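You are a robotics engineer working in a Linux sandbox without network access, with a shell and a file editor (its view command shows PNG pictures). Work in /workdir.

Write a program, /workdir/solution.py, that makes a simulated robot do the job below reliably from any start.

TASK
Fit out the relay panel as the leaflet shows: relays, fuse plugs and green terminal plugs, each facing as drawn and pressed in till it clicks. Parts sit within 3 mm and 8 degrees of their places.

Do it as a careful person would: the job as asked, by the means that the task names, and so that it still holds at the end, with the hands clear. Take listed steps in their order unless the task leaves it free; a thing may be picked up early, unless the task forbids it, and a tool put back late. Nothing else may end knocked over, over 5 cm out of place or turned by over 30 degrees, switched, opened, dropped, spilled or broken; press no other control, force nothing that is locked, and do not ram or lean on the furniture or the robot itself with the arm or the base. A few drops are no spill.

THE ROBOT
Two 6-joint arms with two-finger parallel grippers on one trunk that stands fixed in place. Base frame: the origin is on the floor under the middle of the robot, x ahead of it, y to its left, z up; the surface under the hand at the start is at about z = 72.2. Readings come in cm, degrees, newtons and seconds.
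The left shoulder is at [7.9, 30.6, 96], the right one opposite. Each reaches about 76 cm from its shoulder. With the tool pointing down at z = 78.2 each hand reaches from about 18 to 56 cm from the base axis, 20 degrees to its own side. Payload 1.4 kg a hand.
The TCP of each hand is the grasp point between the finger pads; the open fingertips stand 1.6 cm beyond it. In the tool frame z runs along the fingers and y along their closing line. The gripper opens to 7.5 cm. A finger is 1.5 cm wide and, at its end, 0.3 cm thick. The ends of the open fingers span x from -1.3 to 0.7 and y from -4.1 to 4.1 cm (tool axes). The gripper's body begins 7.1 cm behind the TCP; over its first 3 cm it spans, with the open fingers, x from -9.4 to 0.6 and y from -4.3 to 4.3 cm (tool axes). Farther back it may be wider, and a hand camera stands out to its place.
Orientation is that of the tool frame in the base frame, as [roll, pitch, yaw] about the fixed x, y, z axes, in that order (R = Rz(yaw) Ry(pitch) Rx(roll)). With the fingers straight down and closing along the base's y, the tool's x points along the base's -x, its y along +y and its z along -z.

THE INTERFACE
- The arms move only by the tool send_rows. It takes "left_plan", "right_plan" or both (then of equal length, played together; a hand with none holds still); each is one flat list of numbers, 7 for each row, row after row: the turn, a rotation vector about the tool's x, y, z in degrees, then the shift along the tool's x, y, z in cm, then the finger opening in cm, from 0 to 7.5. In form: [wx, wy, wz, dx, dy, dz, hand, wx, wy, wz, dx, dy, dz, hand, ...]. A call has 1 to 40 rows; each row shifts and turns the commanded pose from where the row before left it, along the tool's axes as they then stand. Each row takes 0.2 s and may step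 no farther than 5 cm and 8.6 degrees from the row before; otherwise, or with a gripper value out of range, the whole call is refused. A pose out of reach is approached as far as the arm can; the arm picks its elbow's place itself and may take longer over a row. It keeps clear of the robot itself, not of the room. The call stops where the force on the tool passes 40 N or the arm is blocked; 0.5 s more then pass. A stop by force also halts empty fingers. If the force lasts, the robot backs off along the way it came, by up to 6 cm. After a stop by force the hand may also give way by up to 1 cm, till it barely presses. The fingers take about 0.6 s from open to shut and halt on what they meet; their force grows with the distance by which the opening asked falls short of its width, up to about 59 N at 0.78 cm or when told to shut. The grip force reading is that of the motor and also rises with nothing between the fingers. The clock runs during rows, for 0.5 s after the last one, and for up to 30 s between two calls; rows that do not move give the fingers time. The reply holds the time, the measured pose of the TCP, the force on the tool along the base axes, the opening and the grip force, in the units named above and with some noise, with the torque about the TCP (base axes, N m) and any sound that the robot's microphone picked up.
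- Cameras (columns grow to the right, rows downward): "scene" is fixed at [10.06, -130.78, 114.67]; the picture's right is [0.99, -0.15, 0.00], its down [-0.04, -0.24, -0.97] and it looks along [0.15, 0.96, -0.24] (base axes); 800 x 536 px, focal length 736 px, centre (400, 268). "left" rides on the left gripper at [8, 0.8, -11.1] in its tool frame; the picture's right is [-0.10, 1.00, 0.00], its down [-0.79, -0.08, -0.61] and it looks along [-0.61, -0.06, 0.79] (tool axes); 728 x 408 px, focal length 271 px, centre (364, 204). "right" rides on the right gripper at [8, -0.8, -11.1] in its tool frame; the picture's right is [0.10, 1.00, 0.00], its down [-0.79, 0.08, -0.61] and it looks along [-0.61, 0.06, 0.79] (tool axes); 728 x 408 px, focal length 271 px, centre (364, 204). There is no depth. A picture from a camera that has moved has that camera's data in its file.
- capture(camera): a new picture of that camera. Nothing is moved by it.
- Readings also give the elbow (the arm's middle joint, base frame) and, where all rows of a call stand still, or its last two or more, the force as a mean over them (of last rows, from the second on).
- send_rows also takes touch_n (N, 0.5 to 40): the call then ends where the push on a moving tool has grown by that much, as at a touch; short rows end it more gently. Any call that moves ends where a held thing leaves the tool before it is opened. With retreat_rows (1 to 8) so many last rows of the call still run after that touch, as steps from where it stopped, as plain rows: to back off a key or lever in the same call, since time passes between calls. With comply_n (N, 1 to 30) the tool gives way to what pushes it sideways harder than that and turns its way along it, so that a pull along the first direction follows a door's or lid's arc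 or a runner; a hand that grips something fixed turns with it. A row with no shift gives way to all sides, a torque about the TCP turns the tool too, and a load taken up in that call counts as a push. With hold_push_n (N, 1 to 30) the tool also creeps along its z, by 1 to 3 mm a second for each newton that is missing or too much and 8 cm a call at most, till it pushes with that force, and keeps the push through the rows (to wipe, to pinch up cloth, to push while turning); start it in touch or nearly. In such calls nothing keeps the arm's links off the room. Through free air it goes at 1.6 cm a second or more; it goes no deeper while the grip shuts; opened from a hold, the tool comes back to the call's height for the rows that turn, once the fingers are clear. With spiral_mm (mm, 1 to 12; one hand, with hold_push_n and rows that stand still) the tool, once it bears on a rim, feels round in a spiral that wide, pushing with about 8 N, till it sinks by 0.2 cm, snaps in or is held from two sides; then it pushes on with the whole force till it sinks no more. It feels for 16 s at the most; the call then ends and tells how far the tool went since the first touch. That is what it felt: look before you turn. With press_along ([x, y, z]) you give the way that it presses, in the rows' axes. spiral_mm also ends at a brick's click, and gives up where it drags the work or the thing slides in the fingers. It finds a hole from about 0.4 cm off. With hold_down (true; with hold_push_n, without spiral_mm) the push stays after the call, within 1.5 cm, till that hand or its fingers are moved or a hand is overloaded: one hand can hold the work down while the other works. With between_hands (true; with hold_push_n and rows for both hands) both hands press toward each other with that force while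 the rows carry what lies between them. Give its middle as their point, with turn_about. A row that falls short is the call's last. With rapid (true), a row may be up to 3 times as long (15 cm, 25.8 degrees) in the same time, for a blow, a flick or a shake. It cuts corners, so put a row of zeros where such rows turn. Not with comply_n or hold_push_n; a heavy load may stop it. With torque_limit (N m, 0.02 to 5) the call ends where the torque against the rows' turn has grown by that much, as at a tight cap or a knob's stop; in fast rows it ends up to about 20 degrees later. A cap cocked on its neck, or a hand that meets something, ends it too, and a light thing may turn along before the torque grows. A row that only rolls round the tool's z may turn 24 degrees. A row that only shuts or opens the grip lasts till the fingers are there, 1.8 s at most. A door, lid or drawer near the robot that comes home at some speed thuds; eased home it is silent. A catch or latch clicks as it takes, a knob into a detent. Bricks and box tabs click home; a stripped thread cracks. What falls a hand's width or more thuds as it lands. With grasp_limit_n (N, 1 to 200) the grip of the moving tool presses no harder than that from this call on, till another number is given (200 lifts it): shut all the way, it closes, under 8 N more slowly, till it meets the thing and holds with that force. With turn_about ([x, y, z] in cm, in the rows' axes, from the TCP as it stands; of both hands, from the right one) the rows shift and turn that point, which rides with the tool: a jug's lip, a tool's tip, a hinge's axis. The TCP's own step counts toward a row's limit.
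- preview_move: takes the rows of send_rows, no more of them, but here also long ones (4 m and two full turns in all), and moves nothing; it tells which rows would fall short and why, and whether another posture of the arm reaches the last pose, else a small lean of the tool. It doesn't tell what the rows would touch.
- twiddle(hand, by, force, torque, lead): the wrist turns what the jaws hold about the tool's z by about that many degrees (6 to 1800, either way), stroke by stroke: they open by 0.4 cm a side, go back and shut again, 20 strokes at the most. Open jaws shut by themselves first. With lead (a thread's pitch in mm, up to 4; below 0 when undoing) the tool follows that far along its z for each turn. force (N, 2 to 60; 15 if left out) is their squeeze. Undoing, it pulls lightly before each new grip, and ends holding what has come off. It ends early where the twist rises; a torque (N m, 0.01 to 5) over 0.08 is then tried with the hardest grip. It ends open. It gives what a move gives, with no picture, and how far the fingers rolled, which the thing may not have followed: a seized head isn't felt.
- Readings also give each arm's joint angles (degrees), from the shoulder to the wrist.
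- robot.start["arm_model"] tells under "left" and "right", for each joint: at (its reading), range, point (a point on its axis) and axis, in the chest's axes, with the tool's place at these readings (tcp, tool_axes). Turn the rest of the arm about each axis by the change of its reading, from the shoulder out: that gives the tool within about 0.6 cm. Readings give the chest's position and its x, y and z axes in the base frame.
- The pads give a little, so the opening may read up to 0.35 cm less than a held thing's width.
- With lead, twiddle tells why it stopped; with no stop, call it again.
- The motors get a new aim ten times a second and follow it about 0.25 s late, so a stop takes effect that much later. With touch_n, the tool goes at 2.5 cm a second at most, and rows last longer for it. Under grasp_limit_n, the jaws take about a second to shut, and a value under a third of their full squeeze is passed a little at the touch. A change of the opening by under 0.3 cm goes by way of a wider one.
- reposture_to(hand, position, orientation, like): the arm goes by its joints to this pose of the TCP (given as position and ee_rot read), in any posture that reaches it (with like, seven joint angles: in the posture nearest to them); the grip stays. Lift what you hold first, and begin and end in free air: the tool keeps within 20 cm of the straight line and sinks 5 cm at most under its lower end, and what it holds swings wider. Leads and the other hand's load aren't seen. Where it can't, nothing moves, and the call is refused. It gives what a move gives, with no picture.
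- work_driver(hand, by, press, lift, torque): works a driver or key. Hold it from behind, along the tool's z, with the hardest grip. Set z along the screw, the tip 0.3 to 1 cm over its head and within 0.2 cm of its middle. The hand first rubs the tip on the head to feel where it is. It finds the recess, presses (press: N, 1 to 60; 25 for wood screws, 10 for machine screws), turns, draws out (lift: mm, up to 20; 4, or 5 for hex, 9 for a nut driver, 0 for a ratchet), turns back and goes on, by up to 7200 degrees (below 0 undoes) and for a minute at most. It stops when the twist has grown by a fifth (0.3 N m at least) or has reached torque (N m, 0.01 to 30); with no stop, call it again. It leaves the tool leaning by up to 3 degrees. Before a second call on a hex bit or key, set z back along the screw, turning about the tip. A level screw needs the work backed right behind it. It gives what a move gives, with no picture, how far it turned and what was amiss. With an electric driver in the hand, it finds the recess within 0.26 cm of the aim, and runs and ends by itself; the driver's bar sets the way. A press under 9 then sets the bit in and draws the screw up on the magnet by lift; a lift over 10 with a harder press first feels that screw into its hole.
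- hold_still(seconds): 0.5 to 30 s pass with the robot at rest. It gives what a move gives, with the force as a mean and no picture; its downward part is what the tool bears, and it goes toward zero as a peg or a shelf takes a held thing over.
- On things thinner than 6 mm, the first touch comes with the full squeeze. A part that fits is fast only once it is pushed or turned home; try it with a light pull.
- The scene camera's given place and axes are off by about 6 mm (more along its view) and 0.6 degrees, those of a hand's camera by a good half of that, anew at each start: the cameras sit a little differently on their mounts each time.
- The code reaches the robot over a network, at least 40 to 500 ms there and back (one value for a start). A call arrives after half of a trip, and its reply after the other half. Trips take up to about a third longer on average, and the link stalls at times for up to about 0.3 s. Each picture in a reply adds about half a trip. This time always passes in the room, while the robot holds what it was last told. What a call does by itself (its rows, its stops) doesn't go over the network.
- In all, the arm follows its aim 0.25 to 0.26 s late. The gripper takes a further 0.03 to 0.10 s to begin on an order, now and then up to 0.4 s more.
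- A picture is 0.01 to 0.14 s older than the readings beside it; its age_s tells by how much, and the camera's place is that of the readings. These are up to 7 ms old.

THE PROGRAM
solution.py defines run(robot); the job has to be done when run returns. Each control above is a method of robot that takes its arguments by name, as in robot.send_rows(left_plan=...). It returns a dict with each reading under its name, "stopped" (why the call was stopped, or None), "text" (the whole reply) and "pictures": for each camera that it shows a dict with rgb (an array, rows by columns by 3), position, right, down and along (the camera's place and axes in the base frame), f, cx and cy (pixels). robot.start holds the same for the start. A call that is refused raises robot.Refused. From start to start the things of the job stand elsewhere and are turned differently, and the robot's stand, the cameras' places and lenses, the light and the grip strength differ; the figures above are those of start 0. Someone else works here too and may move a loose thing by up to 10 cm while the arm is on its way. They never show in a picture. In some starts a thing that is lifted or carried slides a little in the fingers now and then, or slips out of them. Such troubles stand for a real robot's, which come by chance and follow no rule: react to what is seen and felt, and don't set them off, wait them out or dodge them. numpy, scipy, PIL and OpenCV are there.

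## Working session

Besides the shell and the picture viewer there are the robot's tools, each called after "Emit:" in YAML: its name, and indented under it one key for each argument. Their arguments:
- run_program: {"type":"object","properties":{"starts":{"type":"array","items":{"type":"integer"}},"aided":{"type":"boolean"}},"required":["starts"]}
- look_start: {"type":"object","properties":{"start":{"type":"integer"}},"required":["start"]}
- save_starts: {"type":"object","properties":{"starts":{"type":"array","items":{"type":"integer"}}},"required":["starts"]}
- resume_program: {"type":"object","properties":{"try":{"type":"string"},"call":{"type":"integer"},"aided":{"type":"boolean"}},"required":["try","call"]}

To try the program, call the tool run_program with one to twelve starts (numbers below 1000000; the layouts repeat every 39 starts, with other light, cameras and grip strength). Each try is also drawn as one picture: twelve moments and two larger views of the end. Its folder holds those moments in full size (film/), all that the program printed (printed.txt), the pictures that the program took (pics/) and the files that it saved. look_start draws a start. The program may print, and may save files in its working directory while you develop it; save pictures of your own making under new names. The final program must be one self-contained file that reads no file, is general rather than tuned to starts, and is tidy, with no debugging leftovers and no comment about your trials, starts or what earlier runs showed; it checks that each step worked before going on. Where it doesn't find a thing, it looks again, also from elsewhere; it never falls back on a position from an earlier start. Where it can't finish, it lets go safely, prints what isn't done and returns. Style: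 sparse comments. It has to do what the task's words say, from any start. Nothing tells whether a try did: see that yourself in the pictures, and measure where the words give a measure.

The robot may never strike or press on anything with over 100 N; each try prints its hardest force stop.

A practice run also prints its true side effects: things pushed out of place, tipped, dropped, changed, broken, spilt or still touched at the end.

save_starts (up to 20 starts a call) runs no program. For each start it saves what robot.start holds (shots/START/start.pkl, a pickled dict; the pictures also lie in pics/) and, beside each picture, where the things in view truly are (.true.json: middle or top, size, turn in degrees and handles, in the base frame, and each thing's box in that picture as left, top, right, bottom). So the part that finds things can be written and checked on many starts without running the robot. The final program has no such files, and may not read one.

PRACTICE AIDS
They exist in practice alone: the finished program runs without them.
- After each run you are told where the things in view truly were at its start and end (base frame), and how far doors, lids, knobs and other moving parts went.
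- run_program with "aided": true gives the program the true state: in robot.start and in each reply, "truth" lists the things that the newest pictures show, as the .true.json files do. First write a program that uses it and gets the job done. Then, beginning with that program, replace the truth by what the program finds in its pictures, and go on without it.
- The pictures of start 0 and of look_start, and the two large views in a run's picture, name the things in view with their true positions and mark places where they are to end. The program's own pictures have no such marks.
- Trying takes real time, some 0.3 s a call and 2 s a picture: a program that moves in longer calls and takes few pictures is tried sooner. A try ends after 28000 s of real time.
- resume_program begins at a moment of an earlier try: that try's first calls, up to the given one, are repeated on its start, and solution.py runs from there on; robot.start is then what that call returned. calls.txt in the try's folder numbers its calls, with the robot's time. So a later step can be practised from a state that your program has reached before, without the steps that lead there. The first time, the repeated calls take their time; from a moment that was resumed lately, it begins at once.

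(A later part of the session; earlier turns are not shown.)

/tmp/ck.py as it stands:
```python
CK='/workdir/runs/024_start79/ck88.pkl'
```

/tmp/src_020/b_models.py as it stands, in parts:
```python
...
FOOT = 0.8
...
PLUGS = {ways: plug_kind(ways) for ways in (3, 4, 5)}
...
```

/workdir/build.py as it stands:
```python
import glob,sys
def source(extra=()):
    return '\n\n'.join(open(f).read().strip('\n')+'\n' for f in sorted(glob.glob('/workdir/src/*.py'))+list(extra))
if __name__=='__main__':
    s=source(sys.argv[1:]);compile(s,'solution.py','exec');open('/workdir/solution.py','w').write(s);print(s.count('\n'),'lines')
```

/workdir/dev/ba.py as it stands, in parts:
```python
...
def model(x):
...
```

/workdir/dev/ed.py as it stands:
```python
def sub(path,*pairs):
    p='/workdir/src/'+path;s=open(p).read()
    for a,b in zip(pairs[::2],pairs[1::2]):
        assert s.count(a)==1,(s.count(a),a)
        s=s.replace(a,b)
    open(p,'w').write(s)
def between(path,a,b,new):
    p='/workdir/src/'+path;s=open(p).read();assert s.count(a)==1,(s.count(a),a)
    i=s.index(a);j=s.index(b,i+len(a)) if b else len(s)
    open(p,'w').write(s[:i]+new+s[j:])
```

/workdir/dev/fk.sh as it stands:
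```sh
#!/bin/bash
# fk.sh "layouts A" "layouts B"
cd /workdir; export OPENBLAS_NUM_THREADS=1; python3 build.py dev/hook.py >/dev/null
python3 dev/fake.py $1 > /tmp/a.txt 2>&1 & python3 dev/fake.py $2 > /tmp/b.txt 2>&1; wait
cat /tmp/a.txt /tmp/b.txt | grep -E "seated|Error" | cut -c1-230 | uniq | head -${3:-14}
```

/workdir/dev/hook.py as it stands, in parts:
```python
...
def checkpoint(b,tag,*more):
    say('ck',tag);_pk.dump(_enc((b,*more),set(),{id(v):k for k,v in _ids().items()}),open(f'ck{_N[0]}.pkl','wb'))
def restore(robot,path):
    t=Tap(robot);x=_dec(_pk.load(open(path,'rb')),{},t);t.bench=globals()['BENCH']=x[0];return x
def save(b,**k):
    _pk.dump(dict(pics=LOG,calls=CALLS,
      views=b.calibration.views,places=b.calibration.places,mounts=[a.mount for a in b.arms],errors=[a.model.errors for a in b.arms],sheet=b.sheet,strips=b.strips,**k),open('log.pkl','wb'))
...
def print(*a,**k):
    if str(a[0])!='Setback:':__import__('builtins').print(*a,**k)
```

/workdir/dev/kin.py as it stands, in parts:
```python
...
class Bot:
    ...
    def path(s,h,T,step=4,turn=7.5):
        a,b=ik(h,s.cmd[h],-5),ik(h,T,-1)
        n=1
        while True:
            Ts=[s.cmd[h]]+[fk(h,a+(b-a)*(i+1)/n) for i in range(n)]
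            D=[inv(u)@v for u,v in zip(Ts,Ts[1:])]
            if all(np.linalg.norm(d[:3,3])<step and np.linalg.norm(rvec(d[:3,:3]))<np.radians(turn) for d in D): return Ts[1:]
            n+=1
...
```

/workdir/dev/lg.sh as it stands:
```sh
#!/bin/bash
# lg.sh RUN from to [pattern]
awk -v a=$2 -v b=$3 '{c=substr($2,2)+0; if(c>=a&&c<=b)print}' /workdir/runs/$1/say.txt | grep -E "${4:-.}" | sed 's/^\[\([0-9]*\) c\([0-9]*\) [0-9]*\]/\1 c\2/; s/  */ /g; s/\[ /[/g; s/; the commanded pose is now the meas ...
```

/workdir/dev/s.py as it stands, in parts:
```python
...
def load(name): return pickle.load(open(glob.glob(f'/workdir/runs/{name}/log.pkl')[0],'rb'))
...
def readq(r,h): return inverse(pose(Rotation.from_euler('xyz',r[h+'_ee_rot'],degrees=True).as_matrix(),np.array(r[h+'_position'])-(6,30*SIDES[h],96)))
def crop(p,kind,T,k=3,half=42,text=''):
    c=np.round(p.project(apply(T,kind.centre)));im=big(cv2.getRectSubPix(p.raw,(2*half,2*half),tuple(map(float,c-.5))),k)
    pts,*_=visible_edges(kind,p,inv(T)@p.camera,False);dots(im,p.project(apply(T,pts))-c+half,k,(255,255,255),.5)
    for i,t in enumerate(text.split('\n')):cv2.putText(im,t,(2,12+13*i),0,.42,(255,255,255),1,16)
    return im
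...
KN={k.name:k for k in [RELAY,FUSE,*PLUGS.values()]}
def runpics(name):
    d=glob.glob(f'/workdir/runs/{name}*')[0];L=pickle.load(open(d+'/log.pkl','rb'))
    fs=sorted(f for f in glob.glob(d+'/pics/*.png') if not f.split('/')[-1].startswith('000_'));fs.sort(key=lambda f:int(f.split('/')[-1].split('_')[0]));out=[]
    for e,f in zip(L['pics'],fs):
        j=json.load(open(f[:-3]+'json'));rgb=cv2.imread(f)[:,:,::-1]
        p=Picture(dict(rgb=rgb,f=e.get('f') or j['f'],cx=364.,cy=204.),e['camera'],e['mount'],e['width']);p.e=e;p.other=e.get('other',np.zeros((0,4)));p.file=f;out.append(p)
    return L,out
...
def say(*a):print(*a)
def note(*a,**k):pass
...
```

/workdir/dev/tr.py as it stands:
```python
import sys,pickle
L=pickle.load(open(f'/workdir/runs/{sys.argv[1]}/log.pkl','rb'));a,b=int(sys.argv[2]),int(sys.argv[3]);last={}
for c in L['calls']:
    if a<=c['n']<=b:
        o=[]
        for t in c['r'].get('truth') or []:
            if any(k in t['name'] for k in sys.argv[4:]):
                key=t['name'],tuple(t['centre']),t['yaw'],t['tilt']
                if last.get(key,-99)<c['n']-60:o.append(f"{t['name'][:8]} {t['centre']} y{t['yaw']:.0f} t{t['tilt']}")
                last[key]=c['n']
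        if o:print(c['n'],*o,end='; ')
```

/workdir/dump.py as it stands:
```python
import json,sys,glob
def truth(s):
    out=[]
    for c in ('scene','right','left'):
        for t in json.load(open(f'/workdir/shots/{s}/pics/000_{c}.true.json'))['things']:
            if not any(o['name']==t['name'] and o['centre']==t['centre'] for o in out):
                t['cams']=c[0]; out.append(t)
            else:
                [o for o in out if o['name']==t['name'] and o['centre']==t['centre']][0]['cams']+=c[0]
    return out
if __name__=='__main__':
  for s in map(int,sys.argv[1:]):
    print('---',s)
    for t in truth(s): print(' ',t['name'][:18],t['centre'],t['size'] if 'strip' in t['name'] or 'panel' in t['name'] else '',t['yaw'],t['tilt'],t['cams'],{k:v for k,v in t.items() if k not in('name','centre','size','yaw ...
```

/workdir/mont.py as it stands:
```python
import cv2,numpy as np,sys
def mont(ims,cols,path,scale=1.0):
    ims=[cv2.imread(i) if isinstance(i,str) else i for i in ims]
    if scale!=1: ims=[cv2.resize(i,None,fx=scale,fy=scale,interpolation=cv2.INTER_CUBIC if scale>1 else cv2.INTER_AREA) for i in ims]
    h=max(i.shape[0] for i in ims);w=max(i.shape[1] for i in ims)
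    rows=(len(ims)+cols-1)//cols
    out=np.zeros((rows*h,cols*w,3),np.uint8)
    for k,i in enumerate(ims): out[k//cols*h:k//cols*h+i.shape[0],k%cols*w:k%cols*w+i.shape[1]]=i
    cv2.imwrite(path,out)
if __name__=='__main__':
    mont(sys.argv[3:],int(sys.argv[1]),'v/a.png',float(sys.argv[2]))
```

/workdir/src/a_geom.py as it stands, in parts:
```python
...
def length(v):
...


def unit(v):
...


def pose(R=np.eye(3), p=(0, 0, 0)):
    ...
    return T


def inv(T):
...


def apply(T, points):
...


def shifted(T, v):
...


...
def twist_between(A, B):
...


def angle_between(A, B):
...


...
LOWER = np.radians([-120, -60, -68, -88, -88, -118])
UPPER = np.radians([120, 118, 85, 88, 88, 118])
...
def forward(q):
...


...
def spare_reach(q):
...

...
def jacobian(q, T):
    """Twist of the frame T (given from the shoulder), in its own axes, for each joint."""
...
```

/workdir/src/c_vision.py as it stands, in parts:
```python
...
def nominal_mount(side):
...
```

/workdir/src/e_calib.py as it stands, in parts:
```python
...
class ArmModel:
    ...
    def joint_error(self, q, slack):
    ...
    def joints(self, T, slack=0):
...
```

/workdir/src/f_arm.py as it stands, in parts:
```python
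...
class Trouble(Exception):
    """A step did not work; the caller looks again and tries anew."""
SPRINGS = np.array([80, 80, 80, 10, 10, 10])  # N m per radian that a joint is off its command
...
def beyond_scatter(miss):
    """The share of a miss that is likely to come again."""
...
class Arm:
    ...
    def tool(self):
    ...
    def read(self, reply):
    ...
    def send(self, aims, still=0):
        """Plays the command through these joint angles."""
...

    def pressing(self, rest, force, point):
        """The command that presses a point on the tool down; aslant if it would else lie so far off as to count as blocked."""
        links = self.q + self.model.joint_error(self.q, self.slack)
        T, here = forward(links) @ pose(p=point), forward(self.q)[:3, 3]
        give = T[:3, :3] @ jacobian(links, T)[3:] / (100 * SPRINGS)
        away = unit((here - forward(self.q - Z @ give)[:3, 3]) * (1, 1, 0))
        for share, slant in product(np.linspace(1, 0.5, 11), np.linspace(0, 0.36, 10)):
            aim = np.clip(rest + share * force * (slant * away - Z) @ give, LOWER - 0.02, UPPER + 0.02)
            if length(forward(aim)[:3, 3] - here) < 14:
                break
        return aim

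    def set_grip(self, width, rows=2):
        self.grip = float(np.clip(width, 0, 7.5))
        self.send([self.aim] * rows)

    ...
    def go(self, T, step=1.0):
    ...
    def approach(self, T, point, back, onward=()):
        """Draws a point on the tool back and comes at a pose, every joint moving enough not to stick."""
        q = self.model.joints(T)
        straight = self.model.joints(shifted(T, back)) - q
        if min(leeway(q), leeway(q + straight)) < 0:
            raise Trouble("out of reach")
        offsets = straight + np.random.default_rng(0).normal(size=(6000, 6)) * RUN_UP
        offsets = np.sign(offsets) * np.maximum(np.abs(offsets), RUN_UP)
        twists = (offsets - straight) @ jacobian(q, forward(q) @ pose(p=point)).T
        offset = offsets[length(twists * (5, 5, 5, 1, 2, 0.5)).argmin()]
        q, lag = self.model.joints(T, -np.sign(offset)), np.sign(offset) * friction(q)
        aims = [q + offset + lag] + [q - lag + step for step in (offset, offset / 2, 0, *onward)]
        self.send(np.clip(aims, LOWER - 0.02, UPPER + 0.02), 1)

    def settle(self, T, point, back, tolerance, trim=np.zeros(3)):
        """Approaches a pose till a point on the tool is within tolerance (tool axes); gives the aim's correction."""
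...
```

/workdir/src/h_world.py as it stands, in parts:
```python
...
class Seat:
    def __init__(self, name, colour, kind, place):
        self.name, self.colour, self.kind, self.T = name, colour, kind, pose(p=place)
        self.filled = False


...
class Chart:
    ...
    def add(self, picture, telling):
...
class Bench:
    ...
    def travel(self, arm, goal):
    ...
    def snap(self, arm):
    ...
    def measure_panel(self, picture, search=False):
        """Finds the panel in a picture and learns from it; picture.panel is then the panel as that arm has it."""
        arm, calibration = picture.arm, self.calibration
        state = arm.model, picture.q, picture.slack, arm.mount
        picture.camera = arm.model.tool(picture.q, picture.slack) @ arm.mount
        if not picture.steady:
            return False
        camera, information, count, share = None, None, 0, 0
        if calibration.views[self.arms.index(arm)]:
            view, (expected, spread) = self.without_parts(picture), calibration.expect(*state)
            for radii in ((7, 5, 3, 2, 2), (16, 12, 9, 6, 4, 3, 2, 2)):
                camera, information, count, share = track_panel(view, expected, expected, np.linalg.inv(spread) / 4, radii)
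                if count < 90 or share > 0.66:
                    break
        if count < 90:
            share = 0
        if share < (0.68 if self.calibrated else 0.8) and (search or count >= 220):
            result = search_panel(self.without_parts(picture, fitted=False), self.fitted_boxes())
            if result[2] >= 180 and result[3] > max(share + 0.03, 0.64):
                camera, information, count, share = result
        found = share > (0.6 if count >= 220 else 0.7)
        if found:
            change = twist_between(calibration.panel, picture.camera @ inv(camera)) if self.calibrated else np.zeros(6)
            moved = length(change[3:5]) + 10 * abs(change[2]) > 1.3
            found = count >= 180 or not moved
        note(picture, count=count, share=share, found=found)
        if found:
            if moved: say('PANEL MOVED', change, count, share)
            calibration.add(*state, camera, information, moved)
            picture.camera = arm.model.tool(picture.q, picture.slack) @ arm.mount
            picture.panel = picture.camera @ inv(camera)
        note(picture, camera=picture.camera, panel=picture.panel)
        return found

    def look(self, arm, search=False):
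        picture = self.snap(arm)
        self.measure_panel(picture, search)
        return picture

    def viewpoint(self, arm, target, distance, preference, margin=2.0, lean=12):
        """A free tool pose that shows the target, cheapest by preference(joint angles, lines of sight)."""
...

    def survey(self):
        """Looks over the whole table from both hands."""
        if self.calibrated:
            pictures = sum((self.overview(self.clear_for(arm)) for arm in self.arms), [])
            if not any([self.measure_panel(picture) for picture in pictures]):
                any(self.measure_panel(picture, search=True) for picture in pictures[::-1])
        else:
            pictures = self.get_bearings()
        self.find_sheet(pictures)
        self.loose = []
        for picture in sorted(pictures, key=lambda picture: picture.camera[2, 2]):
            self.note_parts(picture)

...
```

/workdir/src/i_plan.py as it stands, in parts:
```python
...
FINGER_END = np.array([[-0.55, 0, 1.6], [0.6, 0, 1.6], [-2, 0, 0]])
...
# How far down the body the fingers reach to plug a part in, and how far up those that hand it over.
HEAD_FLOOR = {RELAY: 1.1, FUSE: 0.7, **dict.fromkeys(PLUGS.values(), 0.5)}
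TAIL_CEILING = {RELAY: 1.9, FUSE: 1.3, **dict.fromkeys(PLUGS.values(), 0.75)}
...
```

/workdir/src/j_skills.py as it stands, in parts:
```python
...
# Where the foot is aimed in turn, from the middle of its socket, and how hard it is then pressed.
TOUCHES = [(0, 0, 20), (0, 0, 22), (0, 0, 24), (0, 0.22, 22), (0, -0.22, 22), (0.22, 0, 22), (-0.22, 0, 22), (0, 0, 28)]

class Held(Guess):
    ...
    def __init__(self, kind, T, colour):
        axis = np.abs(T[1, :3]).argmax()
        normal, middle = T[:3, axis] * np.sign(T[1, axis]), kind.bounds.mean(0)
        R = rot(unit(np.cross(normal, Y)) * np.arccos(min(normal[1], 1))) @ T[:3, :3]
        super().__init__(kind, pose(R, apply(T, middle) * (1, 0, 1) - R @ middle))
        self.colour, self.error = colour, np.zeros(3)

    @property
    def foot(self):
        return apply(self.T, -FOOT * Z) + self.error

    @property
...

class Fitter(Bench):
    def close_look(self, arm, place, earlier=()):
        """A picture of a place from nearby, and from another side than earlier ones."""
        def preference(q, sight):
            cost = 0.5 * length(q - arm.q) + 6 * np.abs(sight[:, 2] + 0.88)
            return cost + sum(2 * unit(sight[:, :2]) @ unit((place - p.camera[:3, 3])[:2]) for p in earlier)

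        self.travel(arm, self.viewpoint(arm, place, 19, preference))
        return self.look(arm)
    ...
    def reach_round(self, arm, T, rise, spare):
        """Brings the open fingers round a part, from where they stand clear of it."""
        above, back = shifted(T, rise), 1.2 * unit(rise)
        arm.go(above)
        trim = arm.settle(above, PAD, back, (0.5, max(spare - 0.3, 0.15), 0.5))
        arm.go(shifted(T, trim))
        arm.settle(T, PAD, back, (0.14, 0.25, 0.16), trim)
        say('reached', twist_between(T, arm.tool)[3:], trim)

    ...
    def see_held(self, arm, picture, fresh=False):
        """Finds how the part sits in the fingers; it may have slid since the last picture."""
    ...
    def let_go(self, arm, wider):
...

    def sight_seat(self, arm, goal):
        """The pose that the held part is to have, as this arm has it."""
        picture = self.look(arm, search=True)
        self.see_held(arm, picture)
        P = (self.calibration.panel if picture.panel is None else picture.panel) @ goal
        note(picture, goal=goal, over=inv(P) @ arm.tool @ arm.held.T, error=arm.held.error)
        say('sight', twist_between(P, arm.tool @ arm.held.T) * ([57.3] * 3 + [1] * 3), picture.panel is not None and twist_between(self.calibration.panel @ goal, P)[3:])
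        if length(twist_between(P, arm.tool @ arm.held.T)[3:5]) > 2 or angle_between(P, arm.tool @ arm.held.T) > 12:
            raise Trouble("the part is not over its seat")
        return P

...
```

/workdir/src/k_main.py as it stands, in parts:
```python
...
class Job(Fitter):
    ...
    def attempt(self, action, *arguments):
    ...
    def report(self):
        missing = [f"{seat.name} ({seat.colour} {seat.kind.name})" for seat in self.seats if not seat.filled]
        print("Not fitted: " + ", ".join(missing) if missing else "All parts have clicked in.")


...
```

```bash
cd /workdir && dev/lg.sh 024_start91 478 520 "touch|press|STOP|SEAT|ck plug|depth|pick [lr]" | cut -c1-70; dev/lg.sh 024_start54 392 408 "touch|press|STOP|SEAT|ck plug|TROU"| cut -c1-170; python3 dev/tr.py 024_start91 484 522 "five way" panel; cat > /tmp/t.py <<'E'
exec(open('/workdir/dev/s.py').read())
L,P=runpics('024_start91');caps=[c['n'] for c in L['calls'] if c['call']=='capture']
ii=[i for i,n in enumerate(caps) if 484<=n<=518 and 'over' in P[i].e][:9:3];ims=[]
for i in [j+1 for j in ii]:p=P[i];k,T=p.e['fit'];ims.append(crop(p,KN[k],T,2,90,str(i)))
mont(ims,3,'/workdir/v/a.png')
E
python3 /tmp/t.py
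```

```text
148 c479 touch [-0.29 -0.13 0.15] 
149 c481 touch [0.03 -0.1 -0.43] 
149 c482 press 14 [0.3 0.8 19.1] [34.38 -12.47 75.26]
149 c483 press 22.0 [0. -0.8 27. ] [34.27 -12.48 75.19]
149 c484 depth -0.7730129935006083
151 c488 touch [0.05 -0.26 -0.14] 
152 c490 touch [0.04 -0.26 -0.13] 
153 c492 touch [0.03 -0.27 -0.12] 
154 c494 touch [0.05 -0.27 -0.11] 
155 c496 touch [0.05 -0.28 -0.1 ] 
156 c498 touch [0.04 -0.28 -0.09] 
157 c500 touch [0.05 -0.27 -0.08] 
157 c501 press 14 [0. -0.6 21.1] [34.39 -12.54 75.59]
157 c502 press 24.0 [-0.2 -1.4 29.8] [34.22 -12.61 75.39]
157 c503 depth -0.6966700939417363
159 c507 touch [0.04 1. 0.46] 
160 c509 touch [0.03 0.95 0.44] 
161 c511 touch [0.01 0.82 0.41] 
162 c513 touch [0.04 0.46 0.24] 
163 c515 touch [-0.02 0.31 0.2 ] 
164 c517 touch [0.01 0.11 0.19] 
164 c518 press 14 [-5.2 2.8 38.2] [34.22 -12.58 75.52]
164 c519 STOP {'stopped': 'stopped in row 3 (right hand): the force on
164 c520 TROUBLE stopped in row 3 (right hand): the force on the tool 
126 c395 SEATED F2 yellow snug 0.80 1.9
128 c401 STOP {'stopped': 'stopped in row 3 (right hand): the force on the tool passed its limit at 40 N (the readings a
128 c402 TROUBLE stopped in row 3 (right hand): the force on the tool passed its limit at 40 N (the readings are from af
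484 relay pa [38.9, -9.3, 74.2] y-89 t0 five way [34.5, -13.0, 76.5] y-89 t1; 485 five way [34.4, -13.2, 78.2] y-89 t1; 491 five way [34.5, -13.0, 76.5] y-89 t2; 495 five way [34.5, -13.0, 76.5] y-89 t3; 504 five way [34.5, -13.0, 78.1] y-89 t3; 506 five way [34.7, -11.7, 77.1] y-89 t1; 508 five way [34.7, -11.8, 77.1] y-88 t1; 510 five way [34.7, -12.0, 77.0] y-88 t2; 512 five way [34.7, -12.1, 77.0] y-89 t3; 514 five way [34.7, -12.3, 77.0] y-89 t4; 516 five way [34.7, -12.5, 77.0] y-89 t3; 518 five way [34.7, -12.6, 77.0] y-89 t3; 519 five way [34.6, -12.6, 77.0] y-89 t4; 520 five way [34.6, -12.7, 77.0] y-89 t4; 521 five way [34.5, -12.8, 79.9] y-89 t3; 522 five way [34.5, -13.3, 81.7] y-89 t0; 
```

View /workdir/v/a.png

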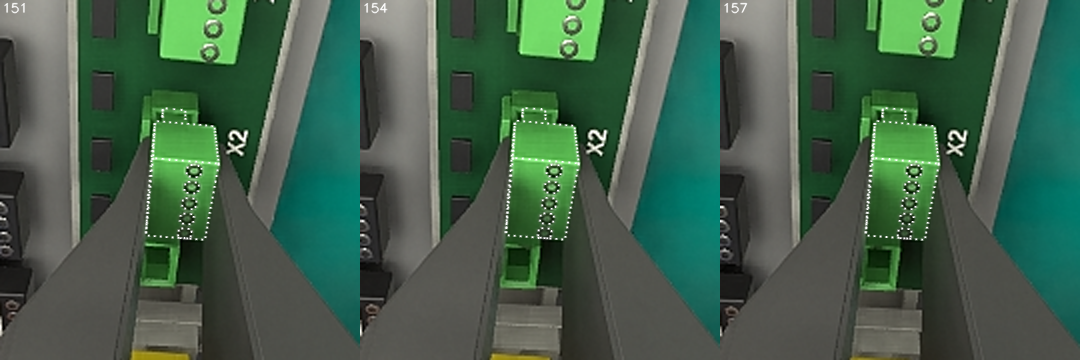

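```bash
cd /workdir && export OPENBLAS_NUM_THREADS=1; python3 dev/tr.py 024_start79 108 168 "orange" | sed 's/orange r //g' | cut -c1-1100; cat > /tmp/t.py <<'E'
exec(open('/workdir/dev/s.py').read())
L=load('024_start79');print('\n',[(c['n'],c['r']['heard']) for c in L['calls'] if c['r'].get('heard')][:12])
L=load('024_start54')
for c in L['calls'][398:402]:
    if c['call']!='capture':q=readq(c['r'],'right');print(c['n'],np.degrees(q).round(),spare_reach(q).round(1),c['r']['right_position'],c['r']['right_force'])
L=load('024_start91');e=L['pics'][151];print(apply(inv(e['held'][0][2]),FINGER_END)[:,2],PLUGS[5].size)
E
python3 /tmp/t.py; grep "c402 " runs/024_start54/say.txt | head -1| rev | cut -c1-60 | rev
```

```text
108 [64.7, 13.0, 78.4] y-91 t1 [42.0, 6.3, 74.4] y-144 t0; 109 [65.0, 12.7, 78.3] y-91 t1; 111 [65.0, 12.6, 77.7] y-91 t1; 125 [42.2, 6.4, 74.4] y-144 t2; 126 [41.9, 6.5, 77.5] y-144 t2; 128 [64.3, -0.9, 82.5] y-94 t1; 129 [64.3, -0.9, 82.6] y-94 t1; 130 [63.9, -0.7, 78.7] y-94 t1; 131 [63.9, -0.8, 78.7] y-94 t1; 132 [64.6, -0.8, 78.3] y-92 t2; 134 [64.6, -0.8, 78.2] y-91 t3; 136 [63.6, -0.5, 78.4] y-91 t3; 138 [63.3, -1.3, 77.7] y-92 t2; 140 [64.6, -1.1, 78.2] y-91 t2; 142 [64.6, -0.8, 78.3] y-91 t3; 144 [64.5, -1.0, 78.4] y-91 t4; 146 [64.5, -1.0, 77.8] y-91 t5; 148 [64.9, 12.6, 77.7] y-91 t1 [64.5, -1.0, 77.8] y-91 t3; 149 [64.4, 12.1, 77.7] y-96 t1 [63.1, -1.3, 77.9] y-94 t1; 150 [63.0, -1.3, 77.9] y-94 t1; 151 [62.9, -1.4, 77.9] y-94 t1; 153 [62.9, -1.4, 77.9] y-94 t2; 155 [62.9, -1.4, 77.9] y-95 t1; 157 [63.0, -1.5, 77.9] y-95 t4; 159 [63.1, -1.5, 77.9] y-96 t6; 161 [63.1, -1.6, 77.8] y-96 t6; 163 [64.1, 11.8, 77.7] y-99 t1 [62.1, -1.6, 77.9] y-94 t2; 165 [63.8, 11.6, 77.7] y-100 t1 [61.6, -1.7, 77.9] y-96 t4; 166 [47.7, 6.3, 77.7] y-101 t1 [44.7,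 -7.2, 78.2] y-91 t13; 168 [44.

 [(111, 'snap'), (166, 'thud'), (984, 'pop'), (1124, 'snap'), (1198, 'snap'), (1364, 'snap'), (1413, 'snap'), (1484, 'snap')]
400 [ -1.  61. -21.  14.  19. -22.] 5.9 [64.42, -27.32, 75.97] [8.0, 0.4, -2.3]
401 [ -1.  63. -21.  12.  18. -22.] 5.8 [64.62, -27.19, 74.58] [1.7, 0.0, -0.1]
402 [ -1.  63. -21.  12.  18. -22.] 5.8 [64.62, -27.22, 74.59] [0.0, 0.9, 0.1]
[0.186 0.181 1.792] [2.54 1.6  1.8 ]bash: rev: command not found
bash: rev: command not found
```

```bash
cd /workdir && cat > /tmp/e.py <<'E'
import sys;sys.path[:0]=['/workdir/dev']
from ed import *
between('f_arm.py','    def pressing(','    def set_grip','''    def touch(self, T, point):
        """Comes down to a pose and a little farther, so that a point on the tool rests on what is there."""
        self.approach(T, point, 1.5 * Z, [self.model.joints(shifted(T, -0.45 * Z)) - self.model.joints(T)])

    def press(self, point, most):
        """Presses a point on the tool down till something clicks. It eases off in the same call, or it would count as blocked."""
        links, rest = self.q + self.model.joint_error(self.q, self.slack), self.aim
        T = forward(links) @ pose(p=point)
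        give = -T[2, :3] @ jacobian(links, T)[3:] / (100 * SPRINGS)
        for force in (14, most):
            if not self.clicked:
                shares = np.array([0.2, 0.4, 0.6, 0.8, 0.9, 1, 1, 1, 0.7, 0.4, 0.1])
                self.send(np.clip(rest + np.outer(force * shares, give), LOWER - 0.02, UPPER + 0.02))
                say('press', force, self.force, self.heard, apply(self.tool, point))
        self.send([self.q], 1)

''')
sub('f_arm.py','aims = [q + offset + lag] + [','aims = [q + offset + lag] * 3 + [')
sub('h_world.py','''        self.filled = False
''','''        self.filled = self.clicked = False
''','''        if not picture.steady:
            return False
''','','10 * abs(change[2]) > 1.3','10 * abs(change[2]) > 0.9',
'''            calibration.add(*state, camera, information, moved)
''','''            if picture.steady:
                calibration.add(*state, camera, information, moved)
''','''    def look(self, arm, search=False):
        picture = self.snap(arm)
''','''    def look(self, arm, search=False, touching=False):
        picture = self.snap(arm)
        picture.steady &= not touching
''','''    def survey(self):''','''    def find_panel(self, arm):
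        """Looks for the panel from farther and farther above where it last stood."""
        for distance in (26, 32, 32, 38):
            target = apply(self.calibration.panel, self.random.uniform(-0.5, 0.5, 3) * (distance - 24) * (1, 1, 0))
            self.travel(arm, self.viewpoint(arm, target, distance, lambda q, sight: sight[:, 2] + 0.1 * length(q - arm.q), 3))
            if self.look(arm, search=True).panel is not None:
                return

    def survey(self):''')
sub('j_skills.py','''TOUCHES = [(0, 0, 20), (0, 0, 22), (0, 0, 24), (0, 0.22, 22), (0, -0.22, 22), (0.22, 0, 22), (-0.22, 0, 22), (0, 0, 28)]''',
'''TOUCHES = [(0, 0, 19), (0, 0, 21), (0, 0, 23), (0, 0.22, 21), (0, -0.22, 21), (0.22, 0, 21), (-0.22, 0, 21), (0, 0, 26)]''',
'''        self.colour, self.error = colour, np.zeros(3)

    @property
    def foot(self):
        return apply(self.T, -FOOT * Z) + self.error
''','''        self.colour, self.nearer = colour, 0.055 * kind.size[2]  # rounded edges make it look farther off than it is

    @property
    def sight(self):
        return unit((apply(self.T, -FOOT * Z) - nominal_mount(0)[:3, 3]) * (1, 0, 1))

    @property
    def foot(self):
        return apply(self.T, -FOOT * Z) - self.nearer * self.sight
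''')
between('j_skills.py','    def sight_seat',None,'''    def sight_seat(self, arm, goal, touching=False):
        """The pose that a part is to have, as this arm has it."""
        picture = self.look(arm, not touching, touching)
        if picture.panel is None:
            picture = self.look(arm, True, touching)
        if picture.panel is None:
            raise Trouble("the panel is not seen")
        P = picture.panel @ goal
        if arm.held:
            self.see_held(arm, picture)
            note(picture, goal=goal, over=inv(P) @ arm.tool @ arm.held.T, nearer=arm.held.nearer)
            say('sight', twist_between(P, arm.tool @ arm.held.T) * ([57.3] * 3 + [1] * 3), twist_between(self.calibration.panel @ goal, P)[3:])
        return P

    def touch_down(self, arm, goal, P, spot):
        """Sets the foot down lightly till it is seen to land close enough; tells whether it did."""
        held, trim = arm.held, np.zeros(3)
        for k in range(8):
            R = (P @ inv(held.T))[:3, :3]
            arm.touch(pose(R, apply(P, spot) - R @ held.foot + trim), held.foot)
            if arm.clicked:
                return True
            seen = self.sight_seat(arm, goal, touching=True)
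            miss = apply(arm.tool, held.foot) - apply(seen, spot)
            say('touch', miss, arm.heard)
            if has_sunk(arm, seen) or length(miss[:2]) < 0.11 + 0.02 * k and miss[2] < 0.12 + 0.12 * k:
                return True
            trim = np.clip(trim - beyond_scatter(miss * (1, 1, 0)) - Z * max(miss[2], 0), (-1.5, -1.5, -0.5), 1.5)
        return False

    def press_home(self, arm, seat, goal):
        """Presses the held part into its socket; the seat is filled once the foot is in."""
        held, P = arm.held, self.sight_seat(arm, goal)
        for x, y, force in TOUCHES:
            if length(twist_between(P, arm.tool @ held.T)[3:5]) > 2 or angle_between(P, arm.tool @ held.T) > 12:
                raise Trouble("the part is not over its seat")
            if self.touch_down(arm, goal, P, (x, y, 0)):
                with suppress(Trouble):
                    arm.press(held.foot, force)
                if arm.clicked or not arm.held:
                    return
                P = self.sight_seat(arm, goal, touching=True)
                seat.filled = has_sunk(arm, P)
                if seat.filled:
                    return
                # The foot stands on the rim, so its seeming height tells how far from the camera it truly is.
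                height = apply(inv(P) @ arm.tool, held.foot)[2]
                held.nearer = np.clip(held.nearer + height / min(arm.tool[2, :3] @ held.sight, -0.3), -0.3, 0.8)
                say('depth', held.nearer)
            arm.go(shifted(arm.tool, 2 * Z))
            P = self.sight_seat(arm, goal)
            seat.filled = has_sunk(arm, P)
            if seat.filled:
                return
        raise Trouble("it does not go in")

    def tamp(self, arm, seat, goal, force):
        """Presses with shut fingers on a part that stands in its socket."""
        R, ends = arm.tool[:3, :3], FINGER_END[:2]
        tip = ends.mean(0) if abs(R[2, 0]) < 0.05 else ends[(ends @ R[2]).argmin()]
        over = goal @ pose(p=(seat.kind.size[2] + 0.2) * Z)
        arm.go(pose(R, apply(self.calibration.panel @ over, 1.5 * Z) - R @ tip))
        arm.set_grip(0.3, 3)
        T = pose(R, self.sight_seat(arm, over)[:3, 3] - R @ tip)
        arm.touch(shifted(T, arm.settle(shifted(T, 0.8 * Z), tip, Z, (0.2, 0.15, 0.3))), tip)
        arm.press(tip, force)
        arm.go(shifted(arm.tool, 3 * Z))

    def plug_in(self, arm, seat, goal):
        self.travel(arm, self.calibration.panel @ shifted(goal, 5.6 * Z) @ inv(arm.held.T))
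        try:
            if length(twist_between(self.sight_seat(arm, goal), arm.tool @ arm.held.T) * (10, 10, 10, 1, 1, 0)) > 2.5:
                return
        except Trouble:
            return self.find_panel(arm)
        self.travel(arm, self.calibration.panel @ shifted(goal, (FOOT + 1.6) * Z) @ inv(arm.held.T))
        checkpoint(self, 'plug in ' + seat.name, arm, seat, goal)
        arm.heard = ""
        try:
            self.press_home(arm, seat, goal)
        finally:
            seat.clicked, seat.filled = arm.clicked, seat.filled or arm.clicked
            if seat.filled:
                self.let_go(arm, 1.1)
        for force in (18, 22, 26, 26):
            if seat.filled and not seat.clicked:
                say('tamp')
                with suppress(Trouble):
                    self.tamp(arm, seat, goal, force)
                seat.clicked = arm.clicked
        say('SEATED', seat.name if seat.clicked else seat.name + '?')
''')
sub('j_skills.py','''class Fitter(Bench):''','''def has_sunk(arm, P):
    """Whether the foot of the held part is down in the socket where the part is to have this pose."""
    foot = apply(inv(P) @ arm.tool, arm.held.foot)
    return bool(foot[2] < -0.42 and length(foot[:2]) < 0.8)


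class Fitter(Bench):''','''        arm.go(shifted(T, trim))
''','''        arm.go(shifted(T, trim), 0.6)
''')
sub('k_main.py','for seat in self.seats if not seat.filled]\n        print','for seat in self.seats if not seat.clicked]\n        print')
E
python3 /tmp/e.py; sed -n '/^def plug_kind/,/^RELAY/p' src/b_models.py; cat > /tmp/t.py <<'E'
exec(open('/workdir/dev/s.py').read())
for d in sorted(glob.glob('/workdir/runs/024*')):
    L=load(d.split('/')[-1]);G={}
    for e in L['pics']:
        if 'over' in e and 'way' in e['held'][0][1]:T=e['held'][0][2];G.setdefault(e['held'][0][1][0],'%s%.2f'%('XY'[int(abs(T[1,1])>.7)],apply(inv(T),FINGER_END)[:,2].min()))
    print(*G.values(),end=' | ')
E
python3 /tmp/t.py
```

```text
def plug_kind(ways):
    half = ways * 0.254
    poles = (np.arange(ways) - (ways - 1) / 2) * 0.508
    return Kind(f"{ways} way plug", (2 * half, 1.6, 1.8), 0.08, [
        box(BODY, 0, half, 0, 0.8, 0, 1.8), box(BODY, 0, half - 0.057, 0.29, 0.31, -0.78, 0),
        *[box(SCREW, x, 0.17, -0.22, 0.17, 1.84) for x in poles],
        *[box(HOLE, x, 0.14, -0.8, FILM, 0.5, 0.79) for x in poles]])


RELAY = Kind("relay", (2.2, 2.8, 3.5), 0.15, [
Y0.47 Y0.55 Y1.01 | Y0.72 Y0.76 Y0.41 | Y0.54 Y0.66 Y1.01 | Y0.68 Y0.86 Y0.83 | Y1.01 Y0.66 Y0.69 | Y0.94 Y0.63 Y0.58 | Y0.44 Y0.19 Y0.86 | Y0.77 Y0.59 Y0.47 | 
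```

```bash
cd /workdir && sed -i 's/HEAD_FLOOR = {RELAY: 1.1, FUSE: 0.7, \*\*dict.fromkeys(PLUGS.values(), 0.5)}/HEAD_FLOOR = {RELAY: 1.1, FUSE: 0.7, **dict.fromkeys(PLUGS.values(), 0.65)}/' src/i_plan.py && dev/fk.sh 3 1; grep -m1 "ck plug in X2" runs/024_start91/say.txt; cat > dev/x1.py <<'E'
def run(robot):
    job,arm,seat,goal=restore(robot,CK)
    arm.held.nearer=.055*arm.held.kind.size[2]
    job.attempt(job.plug_in,arm,seat,goal);save(job)
E
echo "CK='/workdir/runs/024_start91/ck$(grep -m1 "ck plug in X2" runs/024_start91/say.txt | sed 's/.* c\([0-9]*\) .*/\1/').pkl'" > /tmp/ck.py; cat /tmp/ck.py; python3 build.py dev/hook.py /tmp/ck.py dev/x1.py
```

```text
3 seated 10 clock 680 cpu 74 trouble {} hits [('sheet', -0.1, 115)]
1 seated 9 clock 1298 cpu 114 trouble {} hits [('panel', -0.6, 34), ('table', -0.7, 34), ('panel', -0.7, 35)]
[143 c467 110] ck plug in X2
CK='/workdir/runs/024_start91/ck467.pkl'
2304 lines
```

Emit:
resume_program:
  try: "024_start91"
  call: 467

```text
start 91: the program ran to its end; ended at 878 s after 24 calls; force stops 0; side effects: none; picture: runs/026_start91/film.png
truly, at the start (base frame, cm): relay panel middle [38.9, -9.3, 74.2], turned -89.0 degrees; orange relay middle [21.0, 0.0, 74.4], turned 62.0 degrees; blue relay middle [23.0, 32.1, 75.1], turned -67.0 degrees; blue relay middle [23.1, -12.3, 74.4], turned -131.0 degrees; orange relay middle [47.3, 21.5, 74.4], turned -21.0 degrees; purple relay middle [43.0, 11.8, 74.4], turned 60.0 degrees; red fuse plug middle [48.6, -34.6, 73.3], turned -177.0 degrees; yellow fuse plug middle [22.2, -18.7, 72.8], turned 2.0 degrees; three way terminal plug middle [45.4, -43.8, 73.0], turned 143.0 degrees; five way terminal plug middle [22.5, -29.9, 73.0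], turned 178.0 degrees; four way terminal plug middle [27.4, -25.7, 73.0], turned 115.0 degrees; plug strip middle [32.5, -34.5, 72.9], turned -90.0 degrees; fuse strip middle [45.0, -34.2, 72.9], turned -87.0 degrees; relay strip middle [27.1, 22.6, 72.9], turned -67.0 degrees; leaflet middle [61.7, -7.4, 85.5], turned -88.0 degrees; banana plug middle [64.9, 22.4, 72.6], turned -175.0 degrees
truly, at the end (base frame, cm): relay panel middle [38.9, -9.3, 74.2], turned -89.0 degrees; orange relay middle [42.7, -0.2, 77.7], turned -89.0 degrees; blue relay middle [42.8, -4.7, 77.7], turned -89.0 degrees; blue relay middle [42.9, -9.2, 77.7], turned -89.0 degrees; orange relay middle [43.0, -13.6, 77.7], turned -88.0 degrees; purple relay middle [43.1, -18.2, 77.7], turned -88.0 degrees; red fuse plug middle [34.5, -0.2, 76.8], turned -87.0 degrees; yellow fuse plug middle [34.6, -4.0, 76.8], turned 90.0 degrees; three way terminal plug middle [45.4, -43.8, 73.0], turned 143.0 degrees; five way terminal plug middle [34.5, -13.1, 76.3], turned -89.0 degrees; four way terminal plug middle [34.6, -17.7, 76.3], turned -89.0 degrees; plug strip middle [32.5, -34.5, 72.9], turned -90.0 degrees; fuse strip middle [44.9, -34.2, 72.9], turned -88.0 degrees; leaflet middle [61.7, -7.4, 85.5], turned -88.0 degrees; relay strip middle [27.1, 22.6, 72.9], turned -67.0 degrees
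```

```bash
cd /workdir && dev/lg.sh 026_start91 0 99 "touch|press|STOP|SEAT|tamp|depth|TROU"; grep -E "TROUBLE|Not fit|SEATED" /tmp/fake1.txt | cut -d' ' -f4- | uniq -c | cut -c1-90 | head -12;  sed -n 41,62p dev/fake.py | cut -c1-240
```

```text
2 c6 touch [-0.29 -0.24 0.02] 
3 c8 touch [0.04 0. -0.57] 
3 c9 press 14 [1.3 0.8 6.6] [34.44 -12.31 75.26]
3 c10 press 19 [0.3 1. 7.1] [34.45 -12.33 75.26]
4 c15 tamp
5 c22 press 14 [-1.3 0.1 7.8] snap [34.34 -12.38 77.53]
5 c24 SEATED X2
      1 TROUBLE the part is not over its seat carry_on plug_in:2136 press_home
      1 SEATED K1
      1 SEATED K4
      1 SEATED K5
      1 TROUBLE the part is not over its seat carry_on plug_in:2136 press_home
      1 SEATED K2
      1 SEATED K3
      1 SEATED F2
      1 SEATED F1
      6 TROUBLE the other hand does not see the part well carry_on hand_over:1996
      1 SEATED X1
      3 TROUBLE the other hand does not see the part well carry_on hand_over:1996
        if any(h in p['by'] and p['seated'] for p in s.parts):return True
        f=friction(q);s.q[h]=np.clip(s.q[h],q-f,q+f);t=s.tool(h)
        for p in s.parts:
            if h in p['by'] and not p['seated']:p['T']=t@p['by'][h]
        class A:model=s.m[h];mount=s.mount[h]
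        it=[('table',pose(p=TABLE*Z),[(-200,-200,-20),(200,200,0)]),('sheet',s.sheet@SHEET,[(-21,0,-5),(21,29.7,0)])]+[('strip',*f) for f in s.fix]+[('panel',s.panel,b) for b in PANEL.boxes]+[(p['c'],p['T'],p['k'].bounds) for p in s.parts i
        B=moved(t,hand_balls(A,s.w[h]))
        if (B[:,2]-B[:,3]).min()<80 or B[:,0].max()>50:
            d=(Obstacles([i[1:] for i in it]).distances(B[:,:3])-B[:,3]*.7).min(1)
            if d.min()<-.12:s.hits.append((it[d.argmin()][0],round(float(d.min()),1),s.npic))
        return True
    def grip(s,h,w):
        t=s.tool(h);s.w[h]=w
        for p in s.parts:
            L=inv(t)@p['T'];k=p['k'];ax=abs(L[1,:3]).argmax();sp=np.ptp(k.bounds,axis=0)[ax]
            if h in p['by']:
                if w>sp:
                    del p['by'][h]
                    if not p['by'] and not p['seated']:
                        u=p['T'][:3,:3]@RESTS[rest_of(p['T']),2];R=rot(unit(np.cross(u,Z))*np.arccos(min(u[2],1)))@p['T'][:3,:3];p['T']=resting(k,R,apply(p['T'],k.centre))
                else:s.w[h]=sp-.1
            elif w<sp-.2 and Obstacles([(L,k.bounds)]).distances(np.array([[0,0,1.3],[-.5,0,.8],[.4,0,1.3]])).min()<-.05:
```

```bash
cd /workdir && python3 dev/tr.py 024_start79 0 1500 yellow | sed 's/yellow f //g' | cut -c1-400; python3 build.py dev/hook.py
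```

```text
1 [41.9, -2.7, 72.8] y22 t90; 166 [45.7, -4.1, 0.6] y40 t90; 
2295 lines
```

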